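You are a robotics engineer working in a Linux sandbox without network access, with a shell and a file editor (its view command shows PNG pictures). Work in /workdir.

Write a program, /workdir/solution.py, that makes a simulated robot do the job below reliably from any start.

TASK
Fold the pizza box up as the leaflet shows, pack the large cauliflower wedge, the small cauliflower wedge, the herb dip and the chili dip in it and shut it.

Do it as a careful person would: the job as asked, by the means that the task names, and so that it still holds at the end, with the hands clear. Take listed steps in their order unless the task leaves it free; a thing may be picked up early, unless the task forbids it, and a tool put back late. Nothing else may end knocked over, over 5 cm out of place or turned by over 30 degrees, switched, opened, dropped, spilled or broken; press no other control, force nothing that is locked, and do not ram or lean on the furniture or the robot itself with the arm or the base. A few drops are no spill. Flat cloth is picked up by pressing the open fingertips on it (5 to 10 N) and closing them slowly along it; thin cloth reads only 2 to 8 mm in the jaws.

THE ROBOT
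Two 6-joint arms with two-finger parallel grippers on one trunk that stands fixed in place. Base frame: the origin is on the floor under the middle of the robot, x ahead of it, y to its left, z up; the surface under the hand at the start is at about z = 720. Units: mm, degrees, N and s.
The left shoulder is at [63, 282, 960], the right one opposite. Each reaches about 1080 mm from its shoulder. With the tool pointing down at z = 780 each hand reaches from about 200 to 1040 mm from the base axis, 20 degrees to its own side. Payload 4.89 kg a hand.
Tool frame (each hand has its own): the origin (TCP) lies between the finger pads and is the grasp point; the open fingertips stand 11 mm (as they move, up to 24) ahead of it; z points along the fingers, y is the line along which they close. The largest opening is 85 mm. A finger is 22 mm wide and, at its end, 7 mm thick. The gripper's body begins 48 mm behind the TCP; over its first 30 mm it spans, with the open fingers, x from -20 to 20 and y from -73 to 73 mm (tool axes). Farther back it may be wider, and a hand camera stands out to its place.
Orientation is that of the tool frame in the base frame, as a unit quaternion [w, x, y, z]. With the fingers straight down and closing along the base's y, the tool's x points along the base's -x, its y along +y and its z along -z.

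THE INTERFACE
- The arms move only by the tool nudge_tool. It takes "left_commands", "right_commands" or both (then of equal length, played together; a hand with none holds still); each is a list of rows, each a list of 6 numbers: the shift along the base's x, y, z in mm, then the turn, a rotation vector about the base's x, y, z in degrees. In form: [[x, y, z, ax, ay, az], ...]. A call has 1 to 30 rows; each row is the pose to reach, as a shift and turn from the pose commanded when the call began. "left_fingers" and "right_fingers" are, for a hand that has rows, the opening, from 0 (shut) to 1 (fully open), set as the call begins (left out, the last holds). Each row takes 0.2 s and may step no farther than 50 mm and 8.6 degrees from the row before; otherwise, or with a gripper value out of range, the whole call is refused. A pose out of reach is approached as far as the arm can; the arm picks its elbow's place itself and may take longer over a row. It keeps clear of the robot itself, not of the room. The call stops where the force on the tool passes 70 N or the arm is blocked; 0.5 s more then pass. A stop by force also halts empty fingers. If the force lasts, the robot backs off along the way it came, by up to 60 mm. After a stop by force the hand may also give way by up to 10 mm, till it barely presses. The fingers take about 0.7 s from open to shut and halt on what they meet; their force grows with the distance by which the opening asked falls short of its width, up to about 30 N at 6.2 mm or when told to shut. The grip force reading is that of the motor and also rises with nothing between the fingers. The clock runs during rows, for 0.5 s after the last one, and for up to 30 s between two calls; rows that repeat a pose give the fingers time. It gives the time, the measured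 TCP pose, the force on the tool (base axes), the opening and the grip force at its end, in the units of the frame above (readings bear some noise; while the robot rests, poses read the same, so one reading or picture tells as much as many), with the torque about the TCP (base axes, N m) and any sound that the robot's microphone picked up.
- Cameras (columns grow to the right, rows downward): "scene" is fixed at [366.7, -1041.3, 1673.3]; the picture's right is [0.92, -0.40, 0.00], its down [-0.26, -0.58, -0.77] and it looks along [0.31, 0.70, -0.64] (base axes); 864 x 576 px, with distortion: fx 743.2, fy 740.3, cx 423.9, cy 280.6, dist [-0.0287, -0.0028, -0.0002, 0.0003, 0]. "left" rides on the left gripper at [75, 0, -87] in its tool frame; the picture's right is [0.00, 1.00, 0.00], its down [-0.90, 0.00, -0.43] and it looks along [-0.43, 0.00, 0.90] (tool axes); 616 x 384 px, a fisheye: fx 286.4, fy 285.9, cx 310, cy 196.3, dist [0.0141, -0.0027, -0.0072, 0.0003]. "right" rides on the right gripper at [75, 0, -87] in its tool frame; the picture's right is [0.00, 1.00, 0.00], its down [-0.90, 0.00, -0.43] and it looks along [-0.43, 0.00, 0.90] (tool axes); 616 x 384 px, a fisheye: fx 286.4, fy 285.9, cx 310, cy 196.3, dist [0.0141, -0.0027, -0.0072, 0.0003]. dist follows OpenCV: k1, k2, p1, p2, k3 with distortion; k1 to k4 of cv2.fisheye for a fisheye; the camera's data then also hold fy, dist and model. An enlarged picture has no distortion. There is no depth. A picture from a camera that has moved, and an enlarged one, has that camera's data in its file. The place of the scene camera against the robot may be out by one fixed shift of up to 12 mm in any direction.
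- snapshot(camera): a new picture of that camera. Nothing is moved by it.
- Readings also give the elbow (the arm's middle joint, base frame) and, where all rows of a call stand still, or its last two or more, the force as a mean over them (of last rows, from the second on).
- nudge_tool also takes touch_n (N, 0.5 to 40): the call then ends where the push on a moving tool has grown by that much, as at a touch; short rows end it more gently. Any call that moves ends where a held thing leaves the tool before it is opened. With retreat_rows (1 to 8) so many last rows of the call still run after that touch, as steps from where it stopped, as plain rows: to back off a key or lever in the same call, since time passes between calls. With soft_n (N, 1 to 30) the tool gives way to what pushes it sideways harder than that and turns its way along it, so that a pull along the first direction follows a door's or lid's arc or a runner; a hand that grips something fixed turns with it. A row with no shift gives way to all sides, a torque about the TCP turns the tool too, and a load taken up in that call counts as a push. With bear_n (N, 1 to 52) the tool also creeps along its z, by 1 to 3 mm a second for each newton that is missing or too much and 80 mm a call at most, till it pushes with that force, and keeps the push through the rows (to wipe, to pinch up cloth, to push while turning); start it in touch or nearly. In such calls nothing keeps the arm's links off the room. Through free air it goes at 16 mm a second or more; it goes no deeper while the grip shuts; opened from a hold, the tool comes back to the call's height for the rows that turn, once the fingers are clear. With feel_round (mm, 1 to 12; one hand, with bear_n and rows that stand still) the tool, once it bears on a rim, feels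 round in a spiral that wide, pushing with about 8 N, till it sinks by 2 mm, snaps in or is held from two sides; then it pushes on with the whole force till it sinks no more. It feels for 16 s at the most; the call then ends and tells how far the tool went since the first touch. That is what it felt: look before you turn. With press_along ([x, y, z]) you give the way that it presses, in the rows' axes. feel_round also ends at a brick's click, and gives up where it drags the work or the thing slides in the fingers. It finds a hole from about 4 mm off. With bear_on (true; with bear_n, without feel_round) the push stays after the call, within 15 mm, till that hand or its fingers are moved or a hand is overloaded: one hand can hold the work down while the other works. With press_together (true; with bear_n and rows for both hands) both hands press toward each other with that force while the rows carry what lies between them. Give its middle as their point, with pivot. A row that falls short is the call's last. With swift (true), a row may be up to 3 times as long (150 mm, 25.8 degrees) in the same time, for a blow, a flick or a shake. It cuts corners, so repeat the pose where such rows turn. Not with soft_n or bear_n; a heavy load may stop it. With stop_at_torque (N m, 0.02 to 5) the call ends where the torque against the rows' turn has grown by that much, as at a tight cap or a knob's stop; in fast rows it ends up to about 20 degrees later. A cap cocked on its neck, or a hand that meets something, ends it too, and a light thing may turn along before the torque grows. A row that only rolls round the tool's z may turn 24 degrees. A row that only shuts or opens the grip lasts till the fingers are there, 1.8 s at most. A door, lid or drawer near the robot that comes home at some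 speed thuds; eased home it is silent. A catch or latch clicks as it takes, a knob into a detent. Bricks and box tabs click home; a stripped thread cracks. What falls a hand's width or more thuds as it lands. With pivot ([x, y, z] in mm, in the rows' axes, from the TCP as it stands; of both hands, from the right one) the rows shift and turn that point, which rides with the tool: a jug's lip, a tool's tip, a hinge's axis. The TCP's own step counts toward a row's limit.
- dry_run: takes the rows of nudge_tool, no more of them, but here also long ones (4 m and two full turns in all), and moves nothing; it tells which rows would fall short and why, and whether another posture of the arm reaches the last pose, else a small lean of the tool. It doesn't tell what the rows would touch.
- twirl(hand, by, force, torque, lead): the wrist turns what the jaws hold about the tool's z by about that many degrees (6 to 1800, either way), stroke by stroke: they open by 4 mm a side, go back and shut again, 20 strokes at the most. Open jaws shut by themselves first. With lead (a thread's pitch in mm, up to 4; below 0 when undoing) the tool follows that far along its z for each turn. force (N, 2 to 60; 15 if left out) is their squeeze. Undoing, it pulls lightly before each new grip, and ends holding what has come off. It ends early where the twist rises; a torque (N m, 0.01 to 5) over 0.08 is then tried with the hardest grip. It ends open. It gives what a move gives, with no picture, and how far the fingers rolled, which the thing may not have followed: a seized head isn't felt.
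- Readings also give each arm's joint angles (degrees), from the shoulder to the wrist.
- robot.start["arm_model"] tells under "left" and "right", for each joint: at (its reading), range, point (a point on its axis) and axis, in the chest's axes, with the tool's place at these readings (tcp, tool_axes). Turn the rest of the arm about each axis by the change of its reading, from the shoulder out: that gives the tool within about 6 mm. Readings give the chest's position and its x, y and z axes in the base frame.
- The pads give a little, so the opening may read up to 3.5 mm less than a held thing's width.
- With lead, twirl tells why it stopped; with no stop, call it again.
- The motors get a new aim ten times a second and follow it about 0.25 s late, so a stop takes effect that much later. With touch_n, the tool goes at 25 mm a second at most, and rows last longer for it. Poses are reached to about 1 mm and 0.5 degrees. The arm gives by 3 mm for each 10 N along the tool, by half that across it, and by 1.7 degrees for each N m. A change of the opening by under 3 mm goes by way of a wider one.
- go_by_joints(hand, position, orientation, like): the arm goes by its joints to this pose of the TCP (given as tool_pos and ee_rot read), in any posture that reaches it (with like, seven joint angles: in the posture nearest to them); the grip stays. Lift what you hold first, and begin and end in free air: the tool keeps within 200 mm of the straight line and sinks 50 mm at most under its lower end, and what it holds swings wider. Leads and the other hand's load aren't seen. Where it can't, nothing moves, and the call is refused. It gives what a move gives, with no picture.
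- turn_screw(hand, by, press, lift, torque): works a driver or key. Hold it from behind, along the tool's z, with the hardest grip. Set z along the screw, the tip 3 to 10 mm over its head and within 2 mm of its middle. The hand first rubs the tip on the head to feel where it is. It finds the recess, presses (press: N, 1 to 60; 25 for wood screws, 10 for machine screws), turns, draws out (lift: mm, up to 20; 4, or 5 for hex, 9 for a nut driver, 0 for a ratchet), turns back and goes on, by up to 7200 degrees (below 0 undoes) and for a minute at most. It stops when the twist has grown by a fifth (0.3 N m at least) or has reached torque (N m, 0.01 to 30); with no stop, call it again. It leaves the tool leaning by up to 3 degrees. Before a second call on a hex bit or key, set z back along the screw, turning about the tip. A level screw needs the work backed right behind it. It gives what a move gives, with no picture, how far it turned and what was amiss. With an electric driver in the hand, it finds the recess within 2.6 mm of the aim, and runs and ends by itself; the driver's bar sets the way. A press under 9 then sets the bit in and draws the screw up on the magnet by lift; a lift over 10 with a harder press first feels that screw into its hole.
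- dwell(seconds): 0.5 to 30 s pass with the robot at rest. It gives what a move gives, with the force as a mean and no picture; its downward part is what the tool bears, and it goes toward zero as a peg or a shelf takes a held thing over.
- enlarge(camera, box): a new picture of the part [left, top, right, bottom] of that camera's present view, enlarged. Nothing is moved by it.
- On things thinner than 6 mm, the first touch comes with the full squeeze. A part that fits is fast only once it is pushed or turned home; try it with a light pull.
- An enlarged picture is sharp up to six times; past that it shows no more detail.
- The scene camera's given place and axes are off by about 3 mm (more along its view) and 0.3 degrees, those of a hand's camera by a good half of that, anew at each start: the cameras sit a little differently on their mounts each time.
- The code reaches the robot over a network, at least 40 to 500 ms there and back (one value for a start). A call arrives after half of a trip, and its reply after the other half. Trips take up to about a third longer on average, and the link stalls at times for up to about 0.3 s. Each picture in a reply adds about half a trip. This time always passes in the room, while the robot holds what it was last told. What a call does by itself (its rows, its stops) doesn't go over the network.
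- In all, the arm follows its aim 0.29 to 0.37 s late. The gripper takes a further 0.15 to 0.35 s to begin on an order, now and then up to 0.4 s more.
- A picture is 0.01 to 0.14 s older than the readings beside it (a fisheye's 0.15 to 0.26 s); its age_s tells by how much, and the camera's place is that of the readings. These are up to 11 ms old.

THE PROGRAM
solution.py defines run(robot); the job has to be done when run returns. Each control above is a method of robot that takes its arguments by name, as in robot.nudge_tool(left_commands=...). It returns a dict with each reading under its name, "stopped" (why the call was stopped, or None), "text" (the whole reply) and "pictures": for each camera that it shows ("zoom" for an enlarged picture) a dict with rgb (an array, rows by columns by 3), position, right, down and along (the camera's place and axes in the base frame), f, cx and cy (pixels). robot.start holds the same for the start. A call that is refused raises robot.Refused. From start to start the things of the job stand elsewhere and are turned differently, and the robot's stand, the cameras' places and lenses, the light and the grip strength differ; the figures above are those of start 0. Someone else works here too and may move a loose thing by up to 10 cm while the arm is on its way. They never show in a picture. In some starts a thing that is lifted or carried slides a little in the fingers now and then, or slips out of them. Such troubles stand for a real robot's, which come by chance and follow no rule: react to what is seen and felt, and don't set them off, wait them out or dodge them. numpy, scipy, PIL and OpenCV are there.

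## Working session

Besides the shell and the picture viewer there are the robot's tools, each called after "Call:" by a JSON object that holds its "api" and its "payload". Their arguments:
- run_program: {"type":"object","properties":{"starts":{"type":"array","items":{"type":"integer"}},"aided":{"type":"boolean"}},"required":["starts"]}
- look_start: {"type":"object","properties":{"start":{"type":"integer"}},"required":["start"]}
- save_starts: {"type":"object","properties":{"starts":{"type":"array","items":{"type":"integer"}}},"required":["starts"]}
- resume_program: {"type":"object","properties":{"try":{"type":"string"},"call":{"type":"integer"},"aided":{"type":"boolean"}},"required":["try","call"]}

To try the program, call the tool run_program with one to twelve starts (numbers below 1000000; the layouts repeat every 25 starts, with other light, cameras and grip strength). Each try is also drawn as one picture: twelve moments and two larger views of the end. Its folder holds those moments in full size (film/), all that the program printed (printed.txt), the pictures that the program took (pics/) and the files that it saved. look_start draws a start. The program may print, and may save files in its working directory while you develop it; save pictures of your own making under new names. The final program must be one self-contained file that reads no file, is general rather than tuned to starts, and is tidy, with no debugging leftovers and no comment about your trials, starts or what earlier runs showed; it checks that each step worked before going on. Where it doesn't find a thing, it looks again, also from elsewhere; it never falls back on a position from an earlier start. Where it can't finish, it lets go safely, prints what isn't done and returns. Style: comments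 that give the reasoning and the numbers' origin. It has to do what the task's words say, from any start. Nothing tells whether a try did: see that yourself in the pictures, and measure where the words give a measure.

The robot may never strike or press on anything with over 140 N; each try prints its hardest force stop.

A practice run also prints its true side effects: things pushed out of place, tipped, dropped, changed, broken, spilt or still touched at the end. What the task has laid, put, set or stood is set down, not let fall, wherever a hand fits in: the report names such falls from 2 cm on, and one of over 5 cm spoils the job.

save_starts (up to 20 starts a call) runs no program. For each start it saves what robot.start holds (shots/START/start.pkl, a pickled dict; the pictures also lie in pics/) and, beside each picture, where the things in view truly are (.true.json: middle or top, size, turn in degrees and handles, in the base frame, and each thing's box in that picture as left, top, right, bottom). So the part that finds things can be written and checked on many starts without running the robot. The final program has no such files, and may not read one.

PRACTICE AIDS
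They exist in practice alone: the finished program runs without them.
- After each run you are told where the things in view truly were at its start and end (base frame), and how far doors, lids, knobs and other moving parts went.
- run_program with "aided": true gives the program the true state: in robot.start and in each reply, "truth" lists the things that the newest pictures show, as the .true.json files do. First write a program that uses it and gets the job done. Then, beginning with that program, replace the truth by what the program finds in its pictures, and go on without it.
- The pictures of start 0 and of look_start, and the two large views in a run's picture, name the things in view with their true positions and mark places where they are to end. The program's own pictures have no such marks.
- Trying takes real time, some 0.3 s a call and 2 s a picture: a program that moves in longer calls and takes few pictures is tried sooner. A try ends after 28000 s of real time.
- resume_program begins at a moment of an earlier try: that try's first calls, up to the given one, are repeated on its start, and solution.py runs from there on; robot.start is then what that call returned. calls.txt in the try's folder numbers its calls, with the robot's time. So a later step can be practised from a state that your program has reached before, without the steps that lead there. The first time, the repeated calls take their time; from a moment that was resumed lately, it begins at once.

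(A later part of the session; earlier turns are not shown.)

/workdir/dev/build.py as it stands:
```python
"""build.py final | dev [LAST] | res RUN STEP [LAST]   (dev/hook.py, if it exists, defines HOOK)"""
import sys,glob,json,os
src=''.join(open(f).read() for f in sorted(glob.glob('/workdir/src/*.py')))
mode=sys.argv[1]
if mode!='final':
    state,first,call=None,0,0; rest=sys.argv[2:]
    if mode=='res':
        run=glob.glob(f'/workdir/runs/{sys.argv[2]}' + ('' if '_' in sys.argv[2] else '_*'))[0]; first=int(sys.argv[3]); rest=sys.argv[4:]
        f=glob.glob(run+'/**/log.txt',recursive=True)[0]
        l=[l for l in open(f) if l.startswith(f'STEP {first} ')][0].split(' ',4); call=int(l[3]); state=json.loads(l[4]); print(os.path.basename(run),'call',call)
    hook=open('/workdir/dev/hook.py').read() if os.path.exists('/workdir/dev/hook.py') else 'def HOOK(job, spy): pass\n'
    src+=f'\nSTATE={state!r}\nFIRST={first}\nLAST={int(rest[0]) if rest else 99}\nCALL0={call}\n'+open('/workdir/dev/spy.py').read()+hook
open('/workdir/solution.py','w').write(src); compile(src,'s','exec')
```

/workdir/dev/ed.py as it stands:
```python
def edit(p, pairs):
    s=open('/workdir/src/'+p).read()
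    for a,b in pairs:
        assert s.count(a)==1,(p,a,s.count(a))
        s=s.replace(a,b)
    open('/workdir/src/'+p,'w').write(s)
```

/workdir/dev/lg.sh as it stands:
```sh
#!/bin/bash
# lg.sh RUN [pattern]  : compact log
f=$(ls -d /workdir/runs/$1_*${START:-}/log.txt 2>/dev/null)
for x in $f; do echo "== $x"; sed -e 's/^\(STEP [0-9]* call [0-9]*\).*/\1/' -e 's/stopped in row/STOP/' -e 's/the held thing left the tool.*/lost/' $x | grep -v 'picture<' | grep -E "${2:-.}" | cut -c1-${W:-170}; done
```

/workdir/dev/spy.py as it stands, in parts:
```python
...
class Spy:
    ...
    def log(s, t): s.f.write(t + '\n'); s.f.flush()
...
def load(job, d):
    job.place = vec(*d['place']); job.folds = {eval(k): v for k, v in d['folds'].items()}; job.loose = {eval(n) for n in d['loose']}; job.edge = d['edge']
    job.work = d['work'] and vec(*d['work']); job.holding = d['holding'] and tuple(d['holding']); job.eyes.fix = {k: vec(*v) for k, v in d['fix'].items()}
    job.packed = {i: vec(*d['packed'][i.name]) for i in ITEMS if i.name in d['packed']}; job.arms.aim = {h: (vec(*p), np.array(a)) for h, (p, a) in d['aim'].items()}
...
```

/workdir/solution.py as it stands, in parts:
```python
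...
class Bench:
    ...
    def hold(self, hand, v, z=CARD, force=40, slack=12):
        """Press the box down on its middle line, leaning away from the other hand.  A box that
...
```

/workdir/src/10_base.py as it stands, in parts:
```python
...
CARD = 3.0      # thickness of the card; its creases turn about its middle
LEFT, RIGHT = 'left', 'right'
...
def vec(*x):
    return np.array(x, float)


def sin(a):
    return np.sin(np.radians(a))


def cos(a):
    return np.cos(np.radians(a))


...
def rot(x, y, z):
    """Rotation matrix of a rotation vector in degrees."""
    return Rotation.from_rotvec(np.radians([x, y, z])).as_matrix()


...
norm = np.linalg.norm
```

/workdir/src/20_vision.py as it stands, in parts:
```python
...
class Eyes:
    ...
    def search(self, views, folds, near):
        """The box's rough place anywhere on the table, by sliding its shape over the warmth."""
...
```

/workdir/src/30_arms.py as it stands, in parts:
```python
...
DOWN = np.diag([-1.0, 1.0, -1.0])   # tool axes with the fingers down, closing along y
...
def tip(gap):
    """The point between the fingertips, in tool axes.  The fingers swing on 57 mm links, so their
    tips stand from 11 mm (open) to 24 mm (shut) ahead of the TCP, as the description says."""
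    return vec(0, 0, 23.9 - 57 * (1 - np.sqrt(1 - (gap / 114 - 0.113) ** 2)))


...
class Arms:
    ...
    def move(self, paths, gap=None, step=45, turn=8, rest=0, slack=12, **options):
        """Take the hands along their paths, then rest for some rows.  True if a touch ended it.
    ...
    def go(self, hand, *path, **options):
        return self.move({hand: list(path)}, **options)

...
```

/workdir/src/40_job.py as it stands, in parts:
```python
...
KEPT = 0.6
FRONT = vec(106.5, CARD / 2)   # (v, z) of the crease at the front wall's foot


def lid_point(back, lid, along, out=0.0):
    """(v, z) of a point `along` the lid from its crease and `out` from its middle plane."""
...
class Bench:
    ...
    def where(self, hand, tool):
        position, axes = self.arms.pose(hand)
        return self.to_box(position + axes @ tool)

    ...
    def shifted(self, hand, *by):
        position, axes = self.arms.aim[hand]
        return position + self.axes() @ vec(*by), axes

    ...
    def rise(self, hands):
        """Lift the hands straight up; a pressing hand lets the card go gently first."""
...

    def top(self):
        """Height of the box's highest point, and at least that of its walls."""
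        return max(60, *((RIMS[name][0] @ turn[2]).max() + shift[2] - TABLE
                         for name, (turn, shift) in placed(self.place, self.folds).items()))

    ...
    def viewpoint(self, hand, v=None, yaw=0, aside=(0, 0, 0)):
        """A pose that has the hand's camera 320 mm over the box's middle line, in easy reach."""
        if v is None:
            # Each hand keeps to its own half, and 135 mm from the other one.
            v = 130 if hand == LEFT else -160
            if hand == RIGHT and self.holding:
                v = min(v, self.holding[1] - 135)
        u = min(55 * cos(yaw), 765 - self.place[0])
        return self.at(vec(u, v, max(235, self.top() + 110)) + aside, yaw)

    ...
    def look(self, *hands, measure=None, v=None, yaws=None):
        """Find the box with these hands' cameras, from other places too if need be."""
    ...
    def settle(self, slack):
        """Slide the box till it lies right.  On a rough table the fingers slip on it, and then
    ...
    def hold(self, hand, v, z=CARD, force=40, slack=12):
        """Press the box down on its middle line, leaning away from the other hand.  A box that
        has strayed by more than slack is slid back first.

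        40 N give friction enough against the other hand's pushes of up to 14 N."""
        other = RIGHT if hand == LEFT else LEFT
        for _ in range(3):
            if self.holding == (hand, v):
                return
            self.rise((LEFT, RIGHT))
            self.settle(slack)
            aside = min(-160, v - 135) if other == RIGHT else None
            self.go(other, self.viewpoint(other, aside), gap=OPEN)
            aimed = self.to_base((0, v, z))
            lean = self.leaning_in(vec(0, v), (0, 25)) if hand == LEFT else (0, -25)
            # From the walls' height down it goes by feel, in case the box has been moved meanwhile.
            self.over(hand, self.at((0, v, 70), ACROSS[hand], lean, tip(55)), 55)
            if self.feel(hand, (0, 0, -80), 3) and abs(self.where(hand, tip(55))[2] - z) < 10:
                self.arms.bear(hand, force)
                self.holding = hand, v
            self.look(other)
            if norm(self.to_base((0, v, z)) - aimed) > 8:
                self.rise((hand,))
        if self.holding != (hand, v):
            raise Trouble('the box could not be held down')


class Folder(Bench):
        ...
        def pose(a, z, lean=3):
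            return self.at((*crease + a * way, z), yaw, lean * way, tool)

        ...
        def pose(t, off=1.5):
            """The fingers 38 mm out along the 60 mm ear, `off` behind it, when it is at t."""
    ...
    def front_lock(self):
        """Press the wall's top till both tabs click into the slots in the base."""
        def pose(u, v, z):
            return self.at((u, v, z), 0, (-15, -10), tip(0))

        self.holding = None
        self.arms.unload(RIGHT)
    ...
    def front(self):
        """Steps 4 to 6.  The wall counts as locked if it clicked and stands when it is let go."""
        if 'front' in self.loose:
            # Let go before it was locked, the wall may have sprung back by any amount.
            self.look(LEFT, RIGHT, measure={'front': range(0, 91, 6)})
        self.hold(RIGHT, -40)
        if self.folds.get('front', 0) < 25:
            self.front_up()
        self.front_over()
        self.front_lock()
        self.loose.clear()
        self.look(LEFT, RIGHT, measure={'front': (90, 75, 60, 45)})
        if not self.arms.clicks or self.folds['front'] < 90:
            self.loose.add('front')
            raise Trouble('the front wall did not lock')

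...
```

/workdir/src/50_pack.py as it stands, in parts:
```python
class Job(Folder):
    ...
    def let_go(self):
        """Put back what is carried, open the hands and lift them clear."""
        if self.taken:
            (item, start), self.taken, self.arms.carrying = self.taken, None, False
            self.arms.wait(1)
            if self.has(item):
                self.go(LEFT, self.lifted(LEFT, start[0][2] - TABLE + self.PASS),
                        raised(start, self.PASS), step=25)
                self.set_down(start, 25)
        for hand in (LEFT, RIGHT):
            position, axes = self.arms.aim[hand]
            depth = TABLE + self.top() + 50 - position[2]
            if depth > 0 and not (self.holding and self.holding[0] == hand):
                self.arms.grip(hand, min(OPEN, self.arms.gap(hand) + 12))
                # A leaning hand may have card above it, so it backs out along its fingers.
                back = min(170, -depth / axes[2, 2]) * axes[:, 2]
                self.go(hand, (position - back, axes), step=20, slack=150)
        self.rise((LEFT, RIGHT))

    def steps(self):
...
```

```bash
cd /workdir && cat > dev/clear.py <<'EOF'
"""clear.py RUN_startS...: least distance between the two hands (rough solids), per call site"""
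import sys,pickle,re,numpy as np
from scipy.spatial import cKDTree
from scipy.spatial.transform import Rotation as Ro
def box(lo,hi,s=7):
    g=np.stack(np.meshgrid(*[np.linspace(a,b,max(2,int((b-a)/s)+1)) for a,b in zip(lo,hi)]),-1).reshape(-1,3)
    return g[((g==lo)|(g==hi)).any(1)]
def cyl(a,b,r):
    a,b=np.array(a,float),np.array(b,float); d=(b-a)/np.linalg.norm(b-a); x=np.cross(d,[.3,.5,.8]); x/=np.linalg.norm(x); y=np.cross(d,x)
    t=np.linspace(0,2*np.pi,28,endpoint=False); ring=np.cos(t)[:,None]*x+np.sin(t)[:,None]*y
    return np.vstack([a+(b-a)*k+r*ring for k in np.linspace(0,1,int(np.linalg.norm(b-a)/10)+2)]+[e+q*r*ring for e in(a,b) for q in(.3,.65)])
def hand(gap):
    P=[box((-20,-73+(85-gap)*.2,-78),(20,73-(85-gap)*.2,-40)),cyl((0,0,-78),(0,0,-200),40),box((55,-24,-112),(98,24,-80))]
    for s in(-1,1):
        P+=[box((-11,gap/2,-25),(11,gap/2+9,24-13*gap/85))*(1,s,1),box((-14,gap/2,-45),(14,gap/2+30,-25))*(1,s,1)]
    return np.vstack(P)
def arm(h,p,A,gap):
    sg=1 if h=='left' else -1; z=A[:,2]; W=p-242*z; w=W-np.array([60,420*sg,960]); r=np.hypot(*w[:2])
    pan=np.arctan2(w[1],w[0])+sg*np.arcsin(134/r); f=np.array([np.cos(pan),np.sin(pan),0]); n=np.array([-np.sin(pan),np.cos(pan),0])
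    a5=np.cross(n,z); a5/=np.linalg.norm(a5); a5*=np.sign(np.cross(n,[0,0,-1.])@f); J=W-100*a5
    return np.vstack([hand(gap)@A.T+p,cyl(W+50*z,W-55*z,42),cyl(W,J-55*a5,42),cyl(J,J+sg*n*180,42)])
for run in sys.argv[1:]:
    rows=pickle.load(open(f'runs/{run}/rows.pkl','rb'))
    # group rows into calls through the log
    calls=[l for l in open(f'runs/{run}/log.txt') if l.startswith('#') and re.search(r' [LR]\[',l)]
    cur={};out={};i=0;gaps={'left':85,'right':85}
    seq=[]
    for s,who,h,p,A,pl in rows:
        R=Ro.from_euler('z',pl[2],degrees=True).as_matrix(); seq.append((s,who,h,np.r_[pl[:2],720]+R@p,R@A,p))
    for l in calls:
        who=l.split()[2]; part={}
        for k,e,er,g in re.findall(r' ([LR])\[([^\]]*)\] e\[([^\]]*)\] F\[[^\]]*\] g([\d.]+)',l):
            h='left' if k=='L' else 'right'; end=np.array(e.split(),float)-np.array(er.split(),float); gaps[h]=min(85,float(g))
            j=i
            while j<len(seq) and seq[j][2]==h and seq[j][1]==who and j-i<30: j+=1
            hit=[m for m in range(i,j) if np.abs(seq[m][5]-end).max()<0.16]
            if not hit: continue
            m=hit[0]
            while m+1 in hit: m+=1
            part[h]=seq[i:m+1]; i=m+1
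            if 'TOUCH' in l or 'reach' in l:
                t=np.array(e.split(),float); c=int(np.argmin([np.linalg.norm(r[5]-t) for r in part[h]])); part[h]=part[h][:c+1]
        for k in range(max([len(v) for v in part.values()]+[0])):
            for h,v in part.items(): cur[h]=v[min(k,len(v)-1)]
            if len(cur)==2:
                a,b=[arm(h,*cur[h][3:5],gaps[h]) for h in('left','right')]
                d=cKDTree(a).query(b,distance_upper_bound=80)[0].min(); key=(v[0][0],who)
                if d<out.get(key,(999,))[0]: out[key]=(d,l.split()[0],cur['left'][5].round(),cur['right'][5].round())
    print('==',run,i,len(seq))
    for k,v in out.items():
        if v[0]<45: print(k,f'{v[0]:.0f}',*v[1:])
EOF
python3 dev/clear.py 066_start19 063_start36 060_start31
```

```text
== 066_start19 1192 1192
(3, 'front_lock<front') 9 #135 [ 68. 103.  37.] [-66.  97. 107.]
(3, 'feel<front_lock<front') 13 #136 [ 68. 103.  37.] [-66.  97.  90.]
(3, 'bear<front_lock<front') 14 #137 [ 68. 103.  37.] [-66.  97.  85.]
(3, 'grip<front_lock<front') 14 #138 [ 68. 103.  37.] [-66.  97.  85.]
(3, 'unload<front_lock<front') 13 #141 [ 68. 103.  37.] [-66.  97.  90.]
(3, 'rise<look<front') 18 #142 [ 68. 104.  79.] [-66.  97. 105.]
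(3, 'look<front') 1 #143 [ 61. 111. 153.] [-35.  24. 153.]
(4, 'hold<back_up') 1 #169 [  -1. -187.  120.] [  42. -200.  235.]
== 063_start36 1685 1685
(3, 'front_lock<front') 11 #143 [ 68. 103.  37.] [-66.  97. 107.]
(3, 'feel<front_lock<front') 15 #144 [ 68. 103.  37.] [-66.  97.  90.]
(3, 'bear<front_lock<front') 16 #145 [ 68. 103.  37.] [-66.  97.  85.]
(3, 'grip<front_lock<front') 16 #146 [ 68. 103.  37.] [-66.  97.  85.]
(3, 'unload<front_lock<front') 15 #149 [ 68. 103.  37.] [-66.  97.  90.]
(3, 'rise<look<front') 18 #150 [ 68. 104.  79.] [-66.  97. 105.]
(3, 'look<front') 0 #151 [ 64. 112. 153.] [-31.  24. 153.]
(4, 'hold<back_up') 2 #178 [  -0. -186.  120.] [  55. -160.  235.]
(4, 'over<hold<back_up') 3 #179 [  -0. -146.  118.] [  55. -160.  235.]
(4, 'carry_lid<back_up') 31 #187 [-0. 53. 26.] [  0.   4. 281.]
== 060_start31 2144 2144
(3, 'front_lock<front') 16 #132 [ 68. 103.  37.] [-66.  97. 107.]
(3, 'feel<front_lock<front') 20 #133 [ 68. 103.  37.] [-66.  97.  89.]
(3, 'bear<front_lock<front') 19 #136 [ 68. 103.  37.] [-66.  97.  72.]
(3, 'grip<front_lock<front') 21 #135 [ 68. 103.  37.] [-66.  97.  84.]
(3, 'unload<front_lock<front') 18 #138 [ 68. 103.  37.] [-66.  97.  69.]
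(3, 'rise<look<front') 18 #139 [ 68. 104.  78.] [-66.  97. 105.]
(3, 'look<front') 1 #140 [ 64. 111. 153.] [-31.  24. 153.]
(4, 'carry_lid<back_up') 31 #165 [ 0. 54. 26.] [ -0.   4. 281.]
(10, 'carry_lid<raise_lid<shut') 19 #309 [  0. 112.  76.] [  0. -24. 283.]
```

```bash
cd /workdir && cat dev/slips.py | head -20; cat > /tmp/t.py <<'EOF'
import sys; sys.argv=['x']
exec(open('/workdir/dev/clear.py').read())
src=''.join(open(f'/workdir/src/{f}').read() for f in('10_base.py','20_vision.py','30_arms.py'))
G={}; exec(src,G); rot,DOWN,tip=G['rot'],G['DOWN'],G['tip']
def at(pl,point,yaw,lean,tool):
    A=rot(-lean[1],lean[0],0)@rot(0,0,yaw)@DOWN
    return np.r_[pl,720]+point-A@tool,A
for lean in((-15,-10),(-15,-14),(-17,-12),(-18,-10)):
  print(lean)
  for x in(640,680,720,750):
    o=[]
    for y in(-135,-105,-75):
        a=arm('left',*at((x,y),np.array([68,103.3,13]),0,(0,0),tip(9.4)),9.4); 
        best=(999,)
        for z in(85,70,58,50):
            b=arm('right',*at((x,y),np.array([-60,101.5,z]),0,lean,tip(0)),0)
            d,i=cKDTree(a).query(b); k=d.argmin(); best=min(best,(d[k],(b[k]-[x,y,720]).round().tolist()))
        o.append(f'{best[0]:.0f} {best[1]}')
    print(x,o)
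EOF
python3 /tmp/t.py
```

```text
import sys,glob,re,numpy as np
for run in sorted(sum((glob.glob(f'/workdir/runs/{a}_*') for a in sys.argv[1:]),[])):
    L=open(run+'/log.txt').read().split('\n'); out=[]
    for i,l in enumerate(L):
        if 'grip<pick' in l: z0=float(re.search(r'L\[([^\]]*)\]',l)[1].split()[2]); g0=l.split(' g')[-1].strip()
        if re.match(r'#\d+ \d+s pack L',l) and 'TRUE' in L[i+2]:
            z=float(re.search(r'L\[([^\]]*)\]',l)[1].split()[2])
            for n,c,y,t in re.findall(r'(large|small|herb|chili)[^(\[]*\((\[[^\]]*\]), (-?[\d.]+), (\d+)',L[i+2]):
                c=eval(c)
                if c[2]>745: out.append(f'{n[0]}:dz={c[2]-734-(z-z0):.0f},t{t},g{g0}>{l.split(" g")[-1].strip()}')
    print(run[-11:],*out)
(-15, -10)
640 ['19 [-48.0, 78.0, 156.0]', '19 [-48.0, 78.0, 156.0]', '14 [-93.0, 108.0, 263.0]']
680 ['19 [-48.0, 78.0, 156.0]', '17 [-93.0, 108.0, 263.0]', '11 [-93.0, 108.0, 263.0]']
720 ['19 [-93.0, 108.0, 263.0]', '14 [-93.0, 108.0, 263.0]', '9 [-93.0, 108.0, 263.0]']
750 ['17 [-93.0, 108.0, 263.0]', '12 [-93.0, 108.0, 263.0]', '7 [-93.0, 108.0, 263.0]']
(-15, -14)
640 ['19 [-48.0, 80.0, 156.0]', '19 [-48.0, 80.0, 156.0]', '19 [-48.0, 80.0, 156.0]']
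680 ['19 [-48.0, 80.0, 156.0]', '19 [-48.0, 80.0, 156.0]', '19 [-48.0, 80.0, 156.0]']
720 ['19 [-48.0, 80.0, 156.0]', '19 [-48.0, 80.0, 156.0]', '19 [-48.0, 80.0, 156.0]']
750 ['19 [-48.0, 80.0, 156.0]', '19 [-48.0, 80.0, 156.0]', '19 [-93.0, 95.0, 263.0]']
(-17, -12)
640 ['23 [-51.0, 74.0, 155.0]', '23 [-51.0, 74.0, 155.0]', '22 [-99.0, 102.0, 262.0]']
680 ['23 [-51.0, 74.0, 155.0]', '23 [-51.0, 74.0, 155.0]', '19 [-99.0, 102.0, 262.0]']
720 ['23 [-51.0, 74.0, 155.0]', '22 [-99.0, 102.0, 262.0]', '17 [-99.0, 102.0, 262.0]']
750 ['23 [-51.0, 74.0, 155.0]', '20 [-99.0, 102.0, 262.0]', '15 [-99.0, 102.0, 262.0]']
(-18, -10)
640 ['25 [-53.0, 78.0, 156.0]', '23 [-102.0, 108.0, 261.0]', '18 [-102.0, 108.0, 261.0]']
680 ['25 [-53.0, 78.0, 156.0]', '20 [-102.0, 108.0, 261.0]', '15 [-94.0, 104.0, 263.0]']
720 ['23 [-102.0, 108.0, 261.0]', '18 [-102.0, 108.0, 261.0]', '13 [-94.0, 104.0, 263.0]']
750 ['21 [-102.0, 108.0, 261.0]', '16 [-94.0, 104.0, 263.0]', '11 [-94.0, 104.0, 263.0]']
```

```bash
cd /workdir && python3 - <<'EOF'
import sys; sys.path.insert(0,'dev')
from ed import edit
edit('40_job.py',[
('''    def top(self):
        """Height of the box's highest point''','''    def part(self):
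        """Lift both hands and draw each back to its own half, out of the other one's way."""
        self.rise((LEFT, RIGHT))
        back = {hand: HALF[hand] - self.where(hand, vec(0, 0, 0))[1] for hand in HALF}
        paths = {hand: [self.shifted(hand, 0, by, 0)] for hand, by in back.items()
                 if by * np.sign(HALF[hand]) > 10}
        if paths:
            self.arms.move(paths, slack=150)

    def top(self):
        """Height of the box's highest point'''),
('''            # Each hand keeps to its own half, and 135 mm from the other one.
            v = 130 if hand == LEFT else -160
''','''            # Each hand keeps to its own half, and 135 mm from the other one.
            v = HALF[hand]
'''),
('''FRONT = vec(106.5, CARD / 2)   # (v, z) of the crease at the front wall's foot
''','''FRONT = vec(106.5, CARD / 2)   # (v, z) of the crease at the front wall's foot
# v from which each hand sees its half of the blank; 290 mm apart, the wrists turn freely.
HALF = {LEFT: 130, RIGHT: -160}
'''),
('''            self.rise((LEFT, RIGHT))
            self.settle(slack)
            aside = min(-160, v - 135) if other == RIGHT else None
''','''            self.part()
            self.settle(slack)
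            aside = min(HALF[RIGHT], v - 135) if other == RIGHT else None
'''),
('''        def pose(u, v, z):
            return self.at((u, v, z), 0, (-15, -10), tip(0))
''','''        def pose(u, v, z):
            """The lean keeps the right wrist 15 mm off the left hand's camera and wrist."""
            return self.at((u, v, z), 0, (-15, -12), tip(0))
'''),
('''        self.loose.clear()
        self.look(LEFT, RIGHT, measure={'front': (90, 75, 60, 45)})
''','''        self.loose.clear()
        self.part()
        self.look(LEFT, RIGHT, measure={'front': (90, 75, 60, 45)})
'''),
])
edit('50_pack.py',[
('''                self.go(hand, (position - back, axes), step=20, slack=150)
        self.rise((LEFT, RIGHT))
''','''                self.go(hand, (position - back, axes), step=20, slack=150)
        self.part()
'''),
('''        """Put back what is carried, open the hands and lift them clear."""''','''        """Put back what is carried, open the hands and take them clear."""'''),
])
EOF
grep -n "130\b" src/40_job.py src/50_pack.py | head -20; python3 dev/build.py dev
```

```text
src/40_job.py:11:HALF = {LEFT: 130, RIGHT: -160}
src/40_job.py:211:            self.look(LEFT, RIGHT, v={LEFT: 130, RIGHT: -290}, yaws=ACROSS)
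src/40_job.py:262:        views = self.look(LEFT, RIGHT, v={LEFT: 130, RIGHT: -290}, yaws=ACROSS)
src/40_job.py:398:        self.go(hand, self.shifted(hand, 0, 0, 70), outside(130, 80), outside(130, 43),
src/40_job.py:440:        self.go(LEFT, pose(130, 92, 35), pose(175, 82, 35), pose(235, 75, 40), pose(265, 75, 40),
src/50_pack.py:49:        for u, v, yaw in ((130, 410, -90), (0, 20, -90), (180, 480, -90), (40, 270, -90),
```

Call:
{"api": "run_program", "payload": {"starts": [19,44], "aided": true}}

```text
start 19: the program ran to its end; ended at 806 s after 329 calls; force stops 0; side effects: none; picture: runs/067_start19/film.png
truly, at the start (base frame, mm): pizza box middle [814.0, -38.0, 721.0], turned 174.0 degrees; large cauliflower wedge middle [979.0, 245.0, 734.0], turned -110.0 degrees; pizza box inside top [814.0, -40.0, 723.0], turned 174.0 degrees; small cauliflower wedge middle [1061.0, 212.0, 734.0], turned 70.0 degrees; herb dip middle [904.0, 315.0, 734.0], turned -110.0 degrees; chili dip middle [876.0, 239.0, 734.0], turned -110.0 degrees; door lever middle [539.0, 622.0, 1021.0], turned to -0.0 degrees (shut 0.0, open 40.0); pizza box right back ear middle [671.0, -156.0, 721.0], turned to 0.0 degrees (shut 90.0, open 0.0); pizza box right side middle [686.0, -24.0, 721.0], turned to 0.0 degrees (shut 90.0, open 0.0); pizza box right lid wing middle [666.0, -290.0, 721.0], turned to 0.0 degrees (shut 90.0, open 0.0); pizza box back wall middle [799.0, -172.0, 721.0], turned to -0.0 degrees (shut 90.0, open 0.0); pizza box right front ear middle [701.0, 108.0, 721.0], turned to -0.0 degrees (shut 90.0, open 0.0); door middle [250.0, 622.0, 999.0], turned to 0.0 degrees (shut 0.0, open 100.0); pizza box lid middle [785.0, -300.0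, 721.0], turned to 0.0 degrees (shut 90.0, open 0.0)
truly, at the end (base frame, mm): pizza box middle [724.0, -74.0, 721.0], turned 180.0 degrees; large cauliflower wedge middle [689.0, -44.0, 733.0], turned -90.0 degrees; pizza box inside top [724.0, -76.0, 723.0], turned 180.0 degrees; small cauliflower wedge middle [1092.0, 197.0, 734.0], turned 67.0 degrees; herb dip middle [910.0, 314.0, 734.0], turned -110.0 degrees; chili dip middle [882.0, 237.0, 734.0], turned -110.0 degrees; small sheet pan middle [981.0, 244.0, 725.0], turned -110.0 degrees; pizza box lid flap middle [723.0, -449.0, 747.0], turned to 61.5 degrees (shut 90.0, open 0.0); pizza box left lid wing middle [819.0, -340.0, 746.0], turned to 93.8 degrees (shut 90.0, open 0.0); pizza box lid middle [723.0, -337.0, 724.0], turned to 1.4 degrees (shut 90.0, open 0.0); pizza box right lid wing middle [628.0, -340.0, 746.0], turned to 93.8 degrees (shut 90.0, open 0.0); pizza box back wall middle [723.0, -208.0, 722.0], turned to 0.0 degrees (shut 90.0, open 0.0); pizza box left back ear middle [796.0, -179.0, 749.0], turned to 86.0 degrees (shut 90.0, open 0.0); pizza box left front ear middle [796.0, 29.0, 749.0], turned to 89.6 degrees (shut 90.0, open 0.0); pizza box leaflet middle [1161.0, -136.0, 853.0], turned -102.0 degrees; pizza box right back ear middle [651.0, -179.0, 749.0], turned to 86.8 degrees (shut 90.0, open 0.0)
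truly, parts that move: door lever turns from 0 (shut) to 40 (open) degrees: -0 at the start, -0 to -0 on the way, -0 at the end; pizza box right back ear turns from 90 (shut) to 0 (open) degrees: 0 at the start, -27.9 to 146.9 on the way, 86.8 at the end; pizza box right side turns from 90 (shut) to 0 (open) degrees: 0 at the start, 0 to 146.9 on the way, 89.8 at the end; pizza box right lid wing turns from 90 (shut) to 0 (open) degrees: 0 at the start, 0 to 158.1 on the way, 93.8 at the end; pizza box back wall turns from 90 (shut) to 0 (open) degrees: -0 at the start, -1.5 to 90.4 on the way, 0 at the end; pizza box right front ear turns from 90 (shut) to 0 (open) degrees: -0 at the start, -27.9 to 146.1 on the way, 89.6 at the end; door turns from 0 (shut) to 100 (open) degrees: 0 at the start, 0 to 0 on the way, 0 at the end; pizza box lid turns from 90 (shut) to 0 (open) degrees: 0 at the start, -0.2 to 20.1 on the way, 1.4 at the end
Could not pack the small cauliflower wedge: it is not in the fingers.
Could not pack the small cauliflower wedge: it is not in the fingers.
Could not pack the small cauliflower wedge: it is not in the fingers.
Could not pack the small cauliflower wedge: it is not in the fingers.
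Could not pack the small cauliflower wedge: a pose is out of reach.
Could not pack the small cauliflower wedge: a pose is out of reach.
FAILED pack the small cauliflower wedge

start 44: the program ran to its end; ended at 704 s after 338 calls; force stops 0; side effects: none; picture: runs/067_start44/film.png
truly, at the start (base frame, mm): pizza box middle [814.0, -38.0, 721.0], turned 174.0 degrees; large cauliflower wedge middle [979.0, 245.0, 734.0], turned -110.0 degrees; pizza box inside top [814.0, -40.0, 723.0], turned 174.0 degrees; small cauliflower wedge middle [1061.0, 212.0, 734.0], turned 70.0 degrees; herb dip middle [904.0, 315.0, 734.0], turned -110.0 degrees; chili dip middle [876.0, 239.0, 734.0], turned -110.0 degrees; door lever middle [539.0, 622.0, 1021.0], turned to -0.0 degrees (shut 0.0, open 40.0); pizza box right back ear middle [671.0, -156.0, 721.0], turned to 0.0 degrees (shut 90.0, open 0.0); pizza box right lid wing middle [666.0, -290.0, 721.0], turned to 0.0 degrees (shut 90.0, open 0.0); pizza box back wall middle [799.0, -172.0, 721.0], turned to -0.0 degrees (shut 90.0, open 0.0); pizza box right side middle [686.0, -24.0, 721.0], turned to 0.0 degrees (shut 90.0, open 0.0); pizza box lid middle [785.0, -300.0, 721.0], turned to 0.0 degrees (shut 90.0, open 0.0); door middle [250.0, 622.0, 999.0], turned to 0.0 degrees (shut 0.0, open 100.0); pizza box lid flap middle [771.0, -424.0, 721.0], turned to 0.0 degrees (shut 90.0, open 0.0); pizza box right front ear middle [701.0, 108.0, 721.0], turned to -0.0 degrees (shut 90.0, open 0.0); pizza box left back ear middle [928.0, -184.0, 721.0], turned to 0.0 degrees (shut 90.0, open 0.0)
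truly, at the end (base frame, mm): pizza box middle [727.0, -75.0, 721.0], turned 179.0 degrees; large cauliflower wedge middle [692.0, -47.0, 733.0], turned -91.0 degrees; pizza box inside top [726.0, -77.0, 723.0], turned 179.0 degrees; small cauliflower wedge middle [1092.0, 198.0, 734.0], turned 66.0 degrees; herb dip middle [910.0, 314.0, 734.0], turned -110.0 degrees; chili dip middle [882.0, 237.0, 734.0], turned -111.0 degrees; small sheet pan middle [981.0, 244.0, 725.0], turned -110.0 degrees; pizza box lid flap middle [720.0, -451.0, 744.0], turned to 60.5 degrees (shut 90.0, open 0.0); pizza box left lid wing middle [817.0, -344.0, 745.0], turned to 94.9 degrees (shut 90.0, open 0.0); pizza box lid middle [722.0, -339.0, 723.0], turned to 0.7 degrees (shut 90.0, open 0.0); pizza box right lid wing middle [627.0, -340.0, 745.0], turned to 94.8 degrees (shut 90.0, open 0.0); pizza box left front ear middle [800.0, 27.0, 749.0], turned to 89.6 degrees (shut 90.0, open 0.0); pizza box back wall middle [724.0, -210.0, 722.0], turned to 0.0 degrees (shut 90.0, open 0.0); pizza box left back ear middle [797.0, -182.0, 749.0], turned to 84.5 degrees (shut 90.0, open 0.0); pizza box right back ear middle [652.0, -179.0, 749.0], turned to 86.1 degrees (shut 90.0, open 0.0); pizza box wall top middle [728.0, 28.0, 776.0], turned to 93.6 degrees (shut 90.0, open 0.0)
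truly, parts that move: door lever turns from 0 (shut) to 40 (open) degrees: -0 at the start, -0 to -0 on the way, -0 at the end; pizza box right back ear turns from 90 (shut) to 0 (open) degrees: 0 at the start, -27.9 to 146.7 on the way, 86.1 at the end; pizza box right lid wing turns from 90 (shut) to 0 (open) degrees: 0 at the start, 0 to 160.5 on the way, 94.8 at the end; pizza box back wall turns from 90 (shut) to 0 (open) degrees: -0 at the start, -2.3 to 90.4 on the way, 0 at the end; pizza box right side turns from 90 (shut) to 0 (open) degrees: 0 at the start, 0 to 146.9 on the way, 89.6 at the end; pizza box lid turns from 90 (shut) to 0 (open) degrees: 0 at the start, -0.2 to 20.1 on the way, 0.7 at the end; door turns from 0 (shut) to 100 (open) degrees: 0 at the start, 0 to 0 on the way, 0 at the end; pizza box lid flap turns from 90 (shut) to 0 (open) degrees: 0 at the start, 0 to 104.7 on the way, 60.5 at the end
Could not pack the small cauliflower wedge: it is not in the fingers.
Could not pack the small cauliflower wedge: it is not in the fingers.
Could not pack the small cauliflower wedge: it is not in the fingers.
Could not pack the small cauliflower wedge: a pose is out of reach.
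Could not pack the small cauliflower wedge: a pose is out of reach.
Could not pack the small cauliflower wedge: it is not in the fingers.
FAILED pack the small cauliflower wedge
```

```bash
cd /workdir
START=start19 W=210 dev/lg.sh 067 | sed -n '/STEP 6/,$p' | head -120
```

```text
STEP 6 call 226
#227 609s unload<rise<pack L[-3.3 -186.5  26.6] e[-0.1 0.6 -4.7] F[-0.4 0.4 0.7] g55.0 STOP 7 (left hand): lost
#228 611s unload<rise<pack L[-3.5 -186.5  31.3] e[-0.3 0.6 0. ] F[0.5 -0.8 -0.6] g55.0 
#229 612s rise<pack L[-3.5 -185.7 120.2] e[-0.2 1.3 0.2] F[-1.2 0.7 0. ] g55.0 
#230 614s pack R[39.6 -380.4 235.8] e[-0.5 -0.4 0.8] F[-0.1 -0.4 -0.1] g85.2 
#231 617s look<look_in<pack L[-0.3 19.7 236.4] e[-0.3 -0.3 1.4] F[-0.3 -0.2 0.2] g85.1 
      TRUE box [724.0, -74.0, 721.0] 0 tilt 0 | 
      SEEN  [724.4 -72.8  -0.2] [267 274] flap=60 wing-=96 wing+=94
#233 622s survey<pack L[131.1 410.7 250.6] e[1.1 0.7 0.6] F[-0.4 -0.6 0.1] g85.1 
      TRUE box [724.0, -74.0, 721.0] 0 tilt 0 | Ld=1.4 small s([974.0, 246.0, 725.0], -110.0, 0)
      SPOT large c [978.8 245.2 250. ] 0.90
      SPOT small c [1060.5  209.9   66. ] 0.80
      SPOT herb di [904.5 313.9   0. ] 0.88
      SPOT chili d [874.8 235.9   0. ] 0.85
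      SPOT chili d [874.8 235.9   0. ] 0.85
      SPOT herb di [904.5 313.9   0. ] 0.88
      SPOT small c [1060.5  209.9   66. ] 0.80
      SPOT large c [978.8 245.2 250. ] 0.90
#235 625s over<pick<pack L[246.2 304.1 117.8] e[0.4 -0.3 -0.2] F[0. -0.1 -0.4] g85.1 
#236 627s wait<recheck<pick gL85.1 gR85.2
      TRUE box [724.0, -74.0, 721.0] 0 tilt 0 | 
      SPOT large c [979.8 242.2 250. ] 0.88
#238 630s pick<pack L[246.9 301.2 54.6] e[0.2 -0.2 0.6] F[0.5 -0.1 0.4] g68.0 
#239 631s wait<recheck<pick gL68.0 gR85.2
      TRUE box [724.0, -74.0, 721.0] 0 tilt 0 | 
      SPOT large c [979.8 242.2 251.5] 0.86
#241 634s pick<pack L[246.9 301.4 27.3] e[0.2 -0. -0.7] F[-0.9 -0.3 -0.1] g68.0 
#242 637s grip<pick<pack L[246.8 301.4 27.9] e[0.1 -0.  0.1] F[0.8 0.7 2.4] g53.0 
#243 641s carry<pack L[-35.6 168.3 68.6] e[0.4 -0.4 -0.4] F[-0.5 0.6 -0.7] g53.0 
      TRUE box [724.0, -74.0, 721.0] 0 tilt 0 |  large c([690.0, 115.0, 775.0], -91.0, 5)
      SEEN  [724.4 -74.   -0.1] [297 299] flap=63 wing-=94 wing+=94
#245 645s carry<pack L[-37.2  9.7 106.3] e[-1.2 -0. -0.7] F[-0.5 1.1 -1.1] g53.0 
#246 647s set_down<pack L[-36.4  9.5 49.7] e[-0.4 -0.2 -0.3] F[-0.8 1. -0.5] g53.0 
#247 650s set_down<pack L[-35.8  9.6 29.3] e[0.2 -0.1 12.3] F[1. -0.1 1.3] g53.0 TOUCH
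#248 652s grip<set_down<pack L[-35.9  9.7 29.3] e[0.1 0. 0. ] F[-0.4 -0.8 0. ] g61.8 
#249 654s set_down<pack L[-36.2  9.9 109.6] e[-0.2 0.2 0.3] F[0.1 0.4 -0.7] g61.8 
#250 655s rise<look<look_in L[-36.1  9.8 120.7] e[-0.1 0.1 0.7] F[0.2 -0.1 0.4] g61.8 
#251 657s look<look_in<pack L[0.4 19.9 235.7] e[0.4 -0.1 0.7] F[-0.1 0.5 -0.7] g85.3 
      TRUE box [724.0, -74.0, 721.0] 0 tilt 0 |  large c([689.0, -44.0, 733.0], -90.0, 0)
      SEEN  [724.3 -72.9  -0.2] [271 275] flap=62 wing-=96 wing+=95
      SPOT large c [689.2 -45.8 271.5] 0.84
STEP 7 call 252
#253 660s look<look_in<pack L[0.6 20. 235.6] e[0.6 0. 0.6] F[0.8 -0.2 0.1] g85.3 
      TRUE box [724.0, -74.0, 721.0] 0 tilt 0 | 
      SEEN  [724.2 -72.9  -0.2] [269 276] flap=62 wing-=96 wing+=95
#255 665s survey<pack L[129.3 409.9 248.9] e[-0.7 -0.1 -1.1] F[-0.1 -1.5 0.1] g85.3 
      TRUE box [724.0, -74.0, 721.0] 0 tilt 0 | 
      SPOT small c [1060.2  209.9   66. ] 0.80
      SPOT herb di [904.3 313.9   0. ] 0.87
      SPOT chili d [876.5 235.9   0. ] 0.85
#257 668s over<pick<pack L[330.1 297.2 124.3] e[-0.7 -0.  0.1] F[0.5 0. 0.3] g85.3 
#258 670s wait<recheck<pick gL85.3 gR85.2
      TRUE box [724.0, -74.0, 721.0] 0 tilt 0 | 
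      SPOT small c [1062.2  211.9   68.5] 0.90
#260 673s pick<pack L[331.5 299.3 60.5] e[-0.7 -0.1 0.2] F[0.3 -0.2 0.5] g56.4 
#261 674s wait<recheck<pick gL56.4 gR85.2
      TRUE box [724.0, -74.0, 721.0] 0 tilt 0 | 
      SPOT small c [1063.2  211.9   68.5] 0.90
#263 678s pick<pack L[332.6 299.1 36.7] e[0.4 -0.3 2.4] F[-0.1 0.7 1.3] g56.4 TOUCH
#264 679s pick<pack L[332.2 299.  40.4] e[0. -0.4 -0.3] F[0.1 0.9 -0.4] g56.4 
#265 681s grip<pick<pack L[332.3 299.  40.7] e[0.1 -0.3 0.1] F[0.2 -0.5 -0.2] g30.4 
#266 684s grip<let_go L[332.3 298.9 40.7] e[0.1 -0.3 0.1] F[0.4 -0.6 -0.1] g42.4 
#267 686s let_go L[298.3 305.7 110.2] e[-0.7 0.2 0.2] F[0.6 0.5 -0.3] g42.4 
#268 689s look<look_in<pack L[-0.6 20.3 234.9] e[-0.6 0.3 -0.1] F[-0.3 0.1 0.6] g85.4 
      TRUE box [724.0, -74.0, 721.0] 0 tilt 0 |  small c([1068.0, 208.0, 734.0], 66.0, 0)
      SEEN  [724.2 -72.4  -0.2] [281 294] flap=60 wing-=96 wing+=95
#270 694s survey<pack L[130.6 411.2 250.3] e[0.6 1.2 0.3] F[-0.2 -0.4 0. ] g85.4 
      TRUE box [724.0, -74.0, 721.0] 0 tilt 0 | 
      SPOT small c [1067.5  204.9   66. ] 0.76
      SPOT herb di [904.2 314.4   0. ] 0.87
      SPOT chili d [876.4 236.4   0. ] 0.88
#272 697s over<pick<pack L[337.8 292.7 124.4] e[0.1 1. -0.1] F[0.2 -0.5 -0.1] g85.4 
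#273 699s wait<recheck<pick gL85.4 gR85.2
      TRUE box [724.0, -74.0, 721.0] 0 tilt 0 | 
      SPOT small c [1069.5  208.9   66. ] 0.89
#275 702s pick<pack L[340.2 295.6 60.4] e[0.6 -0.1 -0.1] F[-0.2 0.6 1.1] g56.3 
#276 703s wait<recheck<pick gL56.3 gR85.2
      TRUE box [724.0, -74.0, 721.0] 0 tilt 0 | 
      SPOT small c [1070.5  207.9   64. ] 0.90
#278 706s pick<pack L[339.7 295.6 37.7] e[0.1 -0.1 3.2] F[-0.9 -0.3 0.8] g56.3 TOUCH
#279 708s pick<pack L[340.4 294.9 41.8] e[0.8 -0.8 0.1] F[0.1 0.3 -0.5] g56.3 
#280 710s grip<pick<pack L[340.4 294.9 41.7] e[0.6 -0.6 -0. ] F[0.2 -0.5 -0.5] g30.6 
#281 713s grip<let_go L[340.4 294.9 41.7] e[0.5 -0.4 -0. ] F[-0.6 -0.4 0.4] g42.3 
#282 714s let_go L[304.8 302.3 110.1] e[0.4 -0.1 0.1] F[0.2 -0.8 -0.8] g42.3 
#283 718s look<look_in<pack L[-0.7 19.8 234.9] e[-0.7 -0.2 -0.1] F[-0.6 0.6 -0.1] g85.3 
      TRUE box [724.0, -74.0, 721.0] 0 tilt 0 |  small c([1076.0, 204.0, 734.0], 62.0, 0)
      SEEN  [724.3 -72.5  -0.2] [280 290] flap=60 wing-=96 wing+=94
#285 722s survey<pack L[129.3 410.2 250.8] e[-0.7 0.2 0.8] F[-0.2 0.7 0.5] g85.3 
      TRUE box [724.0, -74.0, 721.0] 0 tilt 0 | 
      SPOT small c [1075.3  200.9   57. ] 0.76
      SPOT herb di [904.4 314.2   0. ] 0.88
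      SPOT chili d [874.7 236.2   0. ] 0.85
#287 726s over<pick<pack L[345.7 288.2 123.7] e[-0.2 0.6 -0.7] F[0.2 0.6 0. ] g85.3 
#288 728s wait<recheck<pick gL85.3 gR85.2
      TRUE box [724.0, -74.0, 721.0] 0 tilt 0 | 
      SPOT small c [1077.3  203.9   60. ] 0.90
#290 731s pick<pack L[346.7 291.2 59.8] e[-0.6 0.3 -0.8] F[-0.5 -0.4 0. ] g56.6 
#291 732s wait<recheck<pick gL56.6 gR85.2
      TRUE box [724.0, -74.0, 721.0] 0 tilt 0 | 
      SPOT small c [1077.3  202.9   60. ] 0.89
#293 735s pick<pack L[347.6 290.7 38.5] e[0.3 -0.2 3.9] F[-0.  0.4 0.9] g56.6 TOUCH
#294 736s pick<pack L[347.5 290.6 42.6] e[0.3 -0.3 0.1] F[1.1 -0.1 0.8] g56.6 
#295 739s grip<pick<pack L[347.5 290.6 42.6] e[0.2 -0.2 0.1] F[-0.1 0.3 0.2] g30.5 
#296 741s grip<let_go L[347.5 290.6 42.6] e[0.1 -0.2 0.1] F[0.2 -0.9 -0.3] g42.5 
#297 743s let_go L[308.3 298.3 109.7] e[-0.6 -0. -0.3] F[0.3 -0.2 0.8] g42.5 
#298 744s rise<part<let_go L[308.5 298.3 120.4] e[-0.2 -0.  0.4] F[-0.7 -0.1 -0.1] g42.5 
#299 748s look<look_in<pack L[0.1 19.7 234.4] e[0.1 -0.3 -0.6] F[0.7 0.3 0. ] g85.4 
      TRUE box [724.0, -74.0, 721.0] 0 tilt 0 |  small c([1084.0, 199.0, 734.0], 61.0, 0) herb di([905.0, 315.0, 734.0], -110.0, 0) chili d([877.0, 238.0, 734.0], -110.0, 0)
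      SEEN  [724.5 -72.6  -0.2] [278 288] flap=60 wing-=95 wing+=95
#301 752s survey<pack L[130.1 409.4 249.6] e[0.1 -0.6 -0.4] F[-0.6 0.3 -0.5] g85.4 
      TRUE box [724.0, -74.0, 721.0] 0 tilt 0 |  small s([975.0, 246.0, 725.0], -110.0, 0)
      SPOT small c [1082.6  197.2   57. ] 0.74
      SPOT herb di [906.2 314.2   0. ] 0.86
      SPOT chili d [876.5 236.2   0. ] 0.85
#303 756s over<pick<pack L[351.7 284.5 124.7] e[-1.1 0.7 0.1] F[0.1 0. -0.7] g85.4 
#304 758s wait<recheck<pick gL85.4 gR85.2
      TRUE box [724.0, -74.0, 721.0] 0 tilt 0 | 
      SPOT small c [1085.6  200.2   60. ] 0.91
#306 761s pick<pack L[354. 288.1 60.7] e[-1.  0.9 -0.1] F[-0.1 0.5 -0.2] g56.4 
#307 762s wait<recheck<pick gL56.4 gR85.2
```

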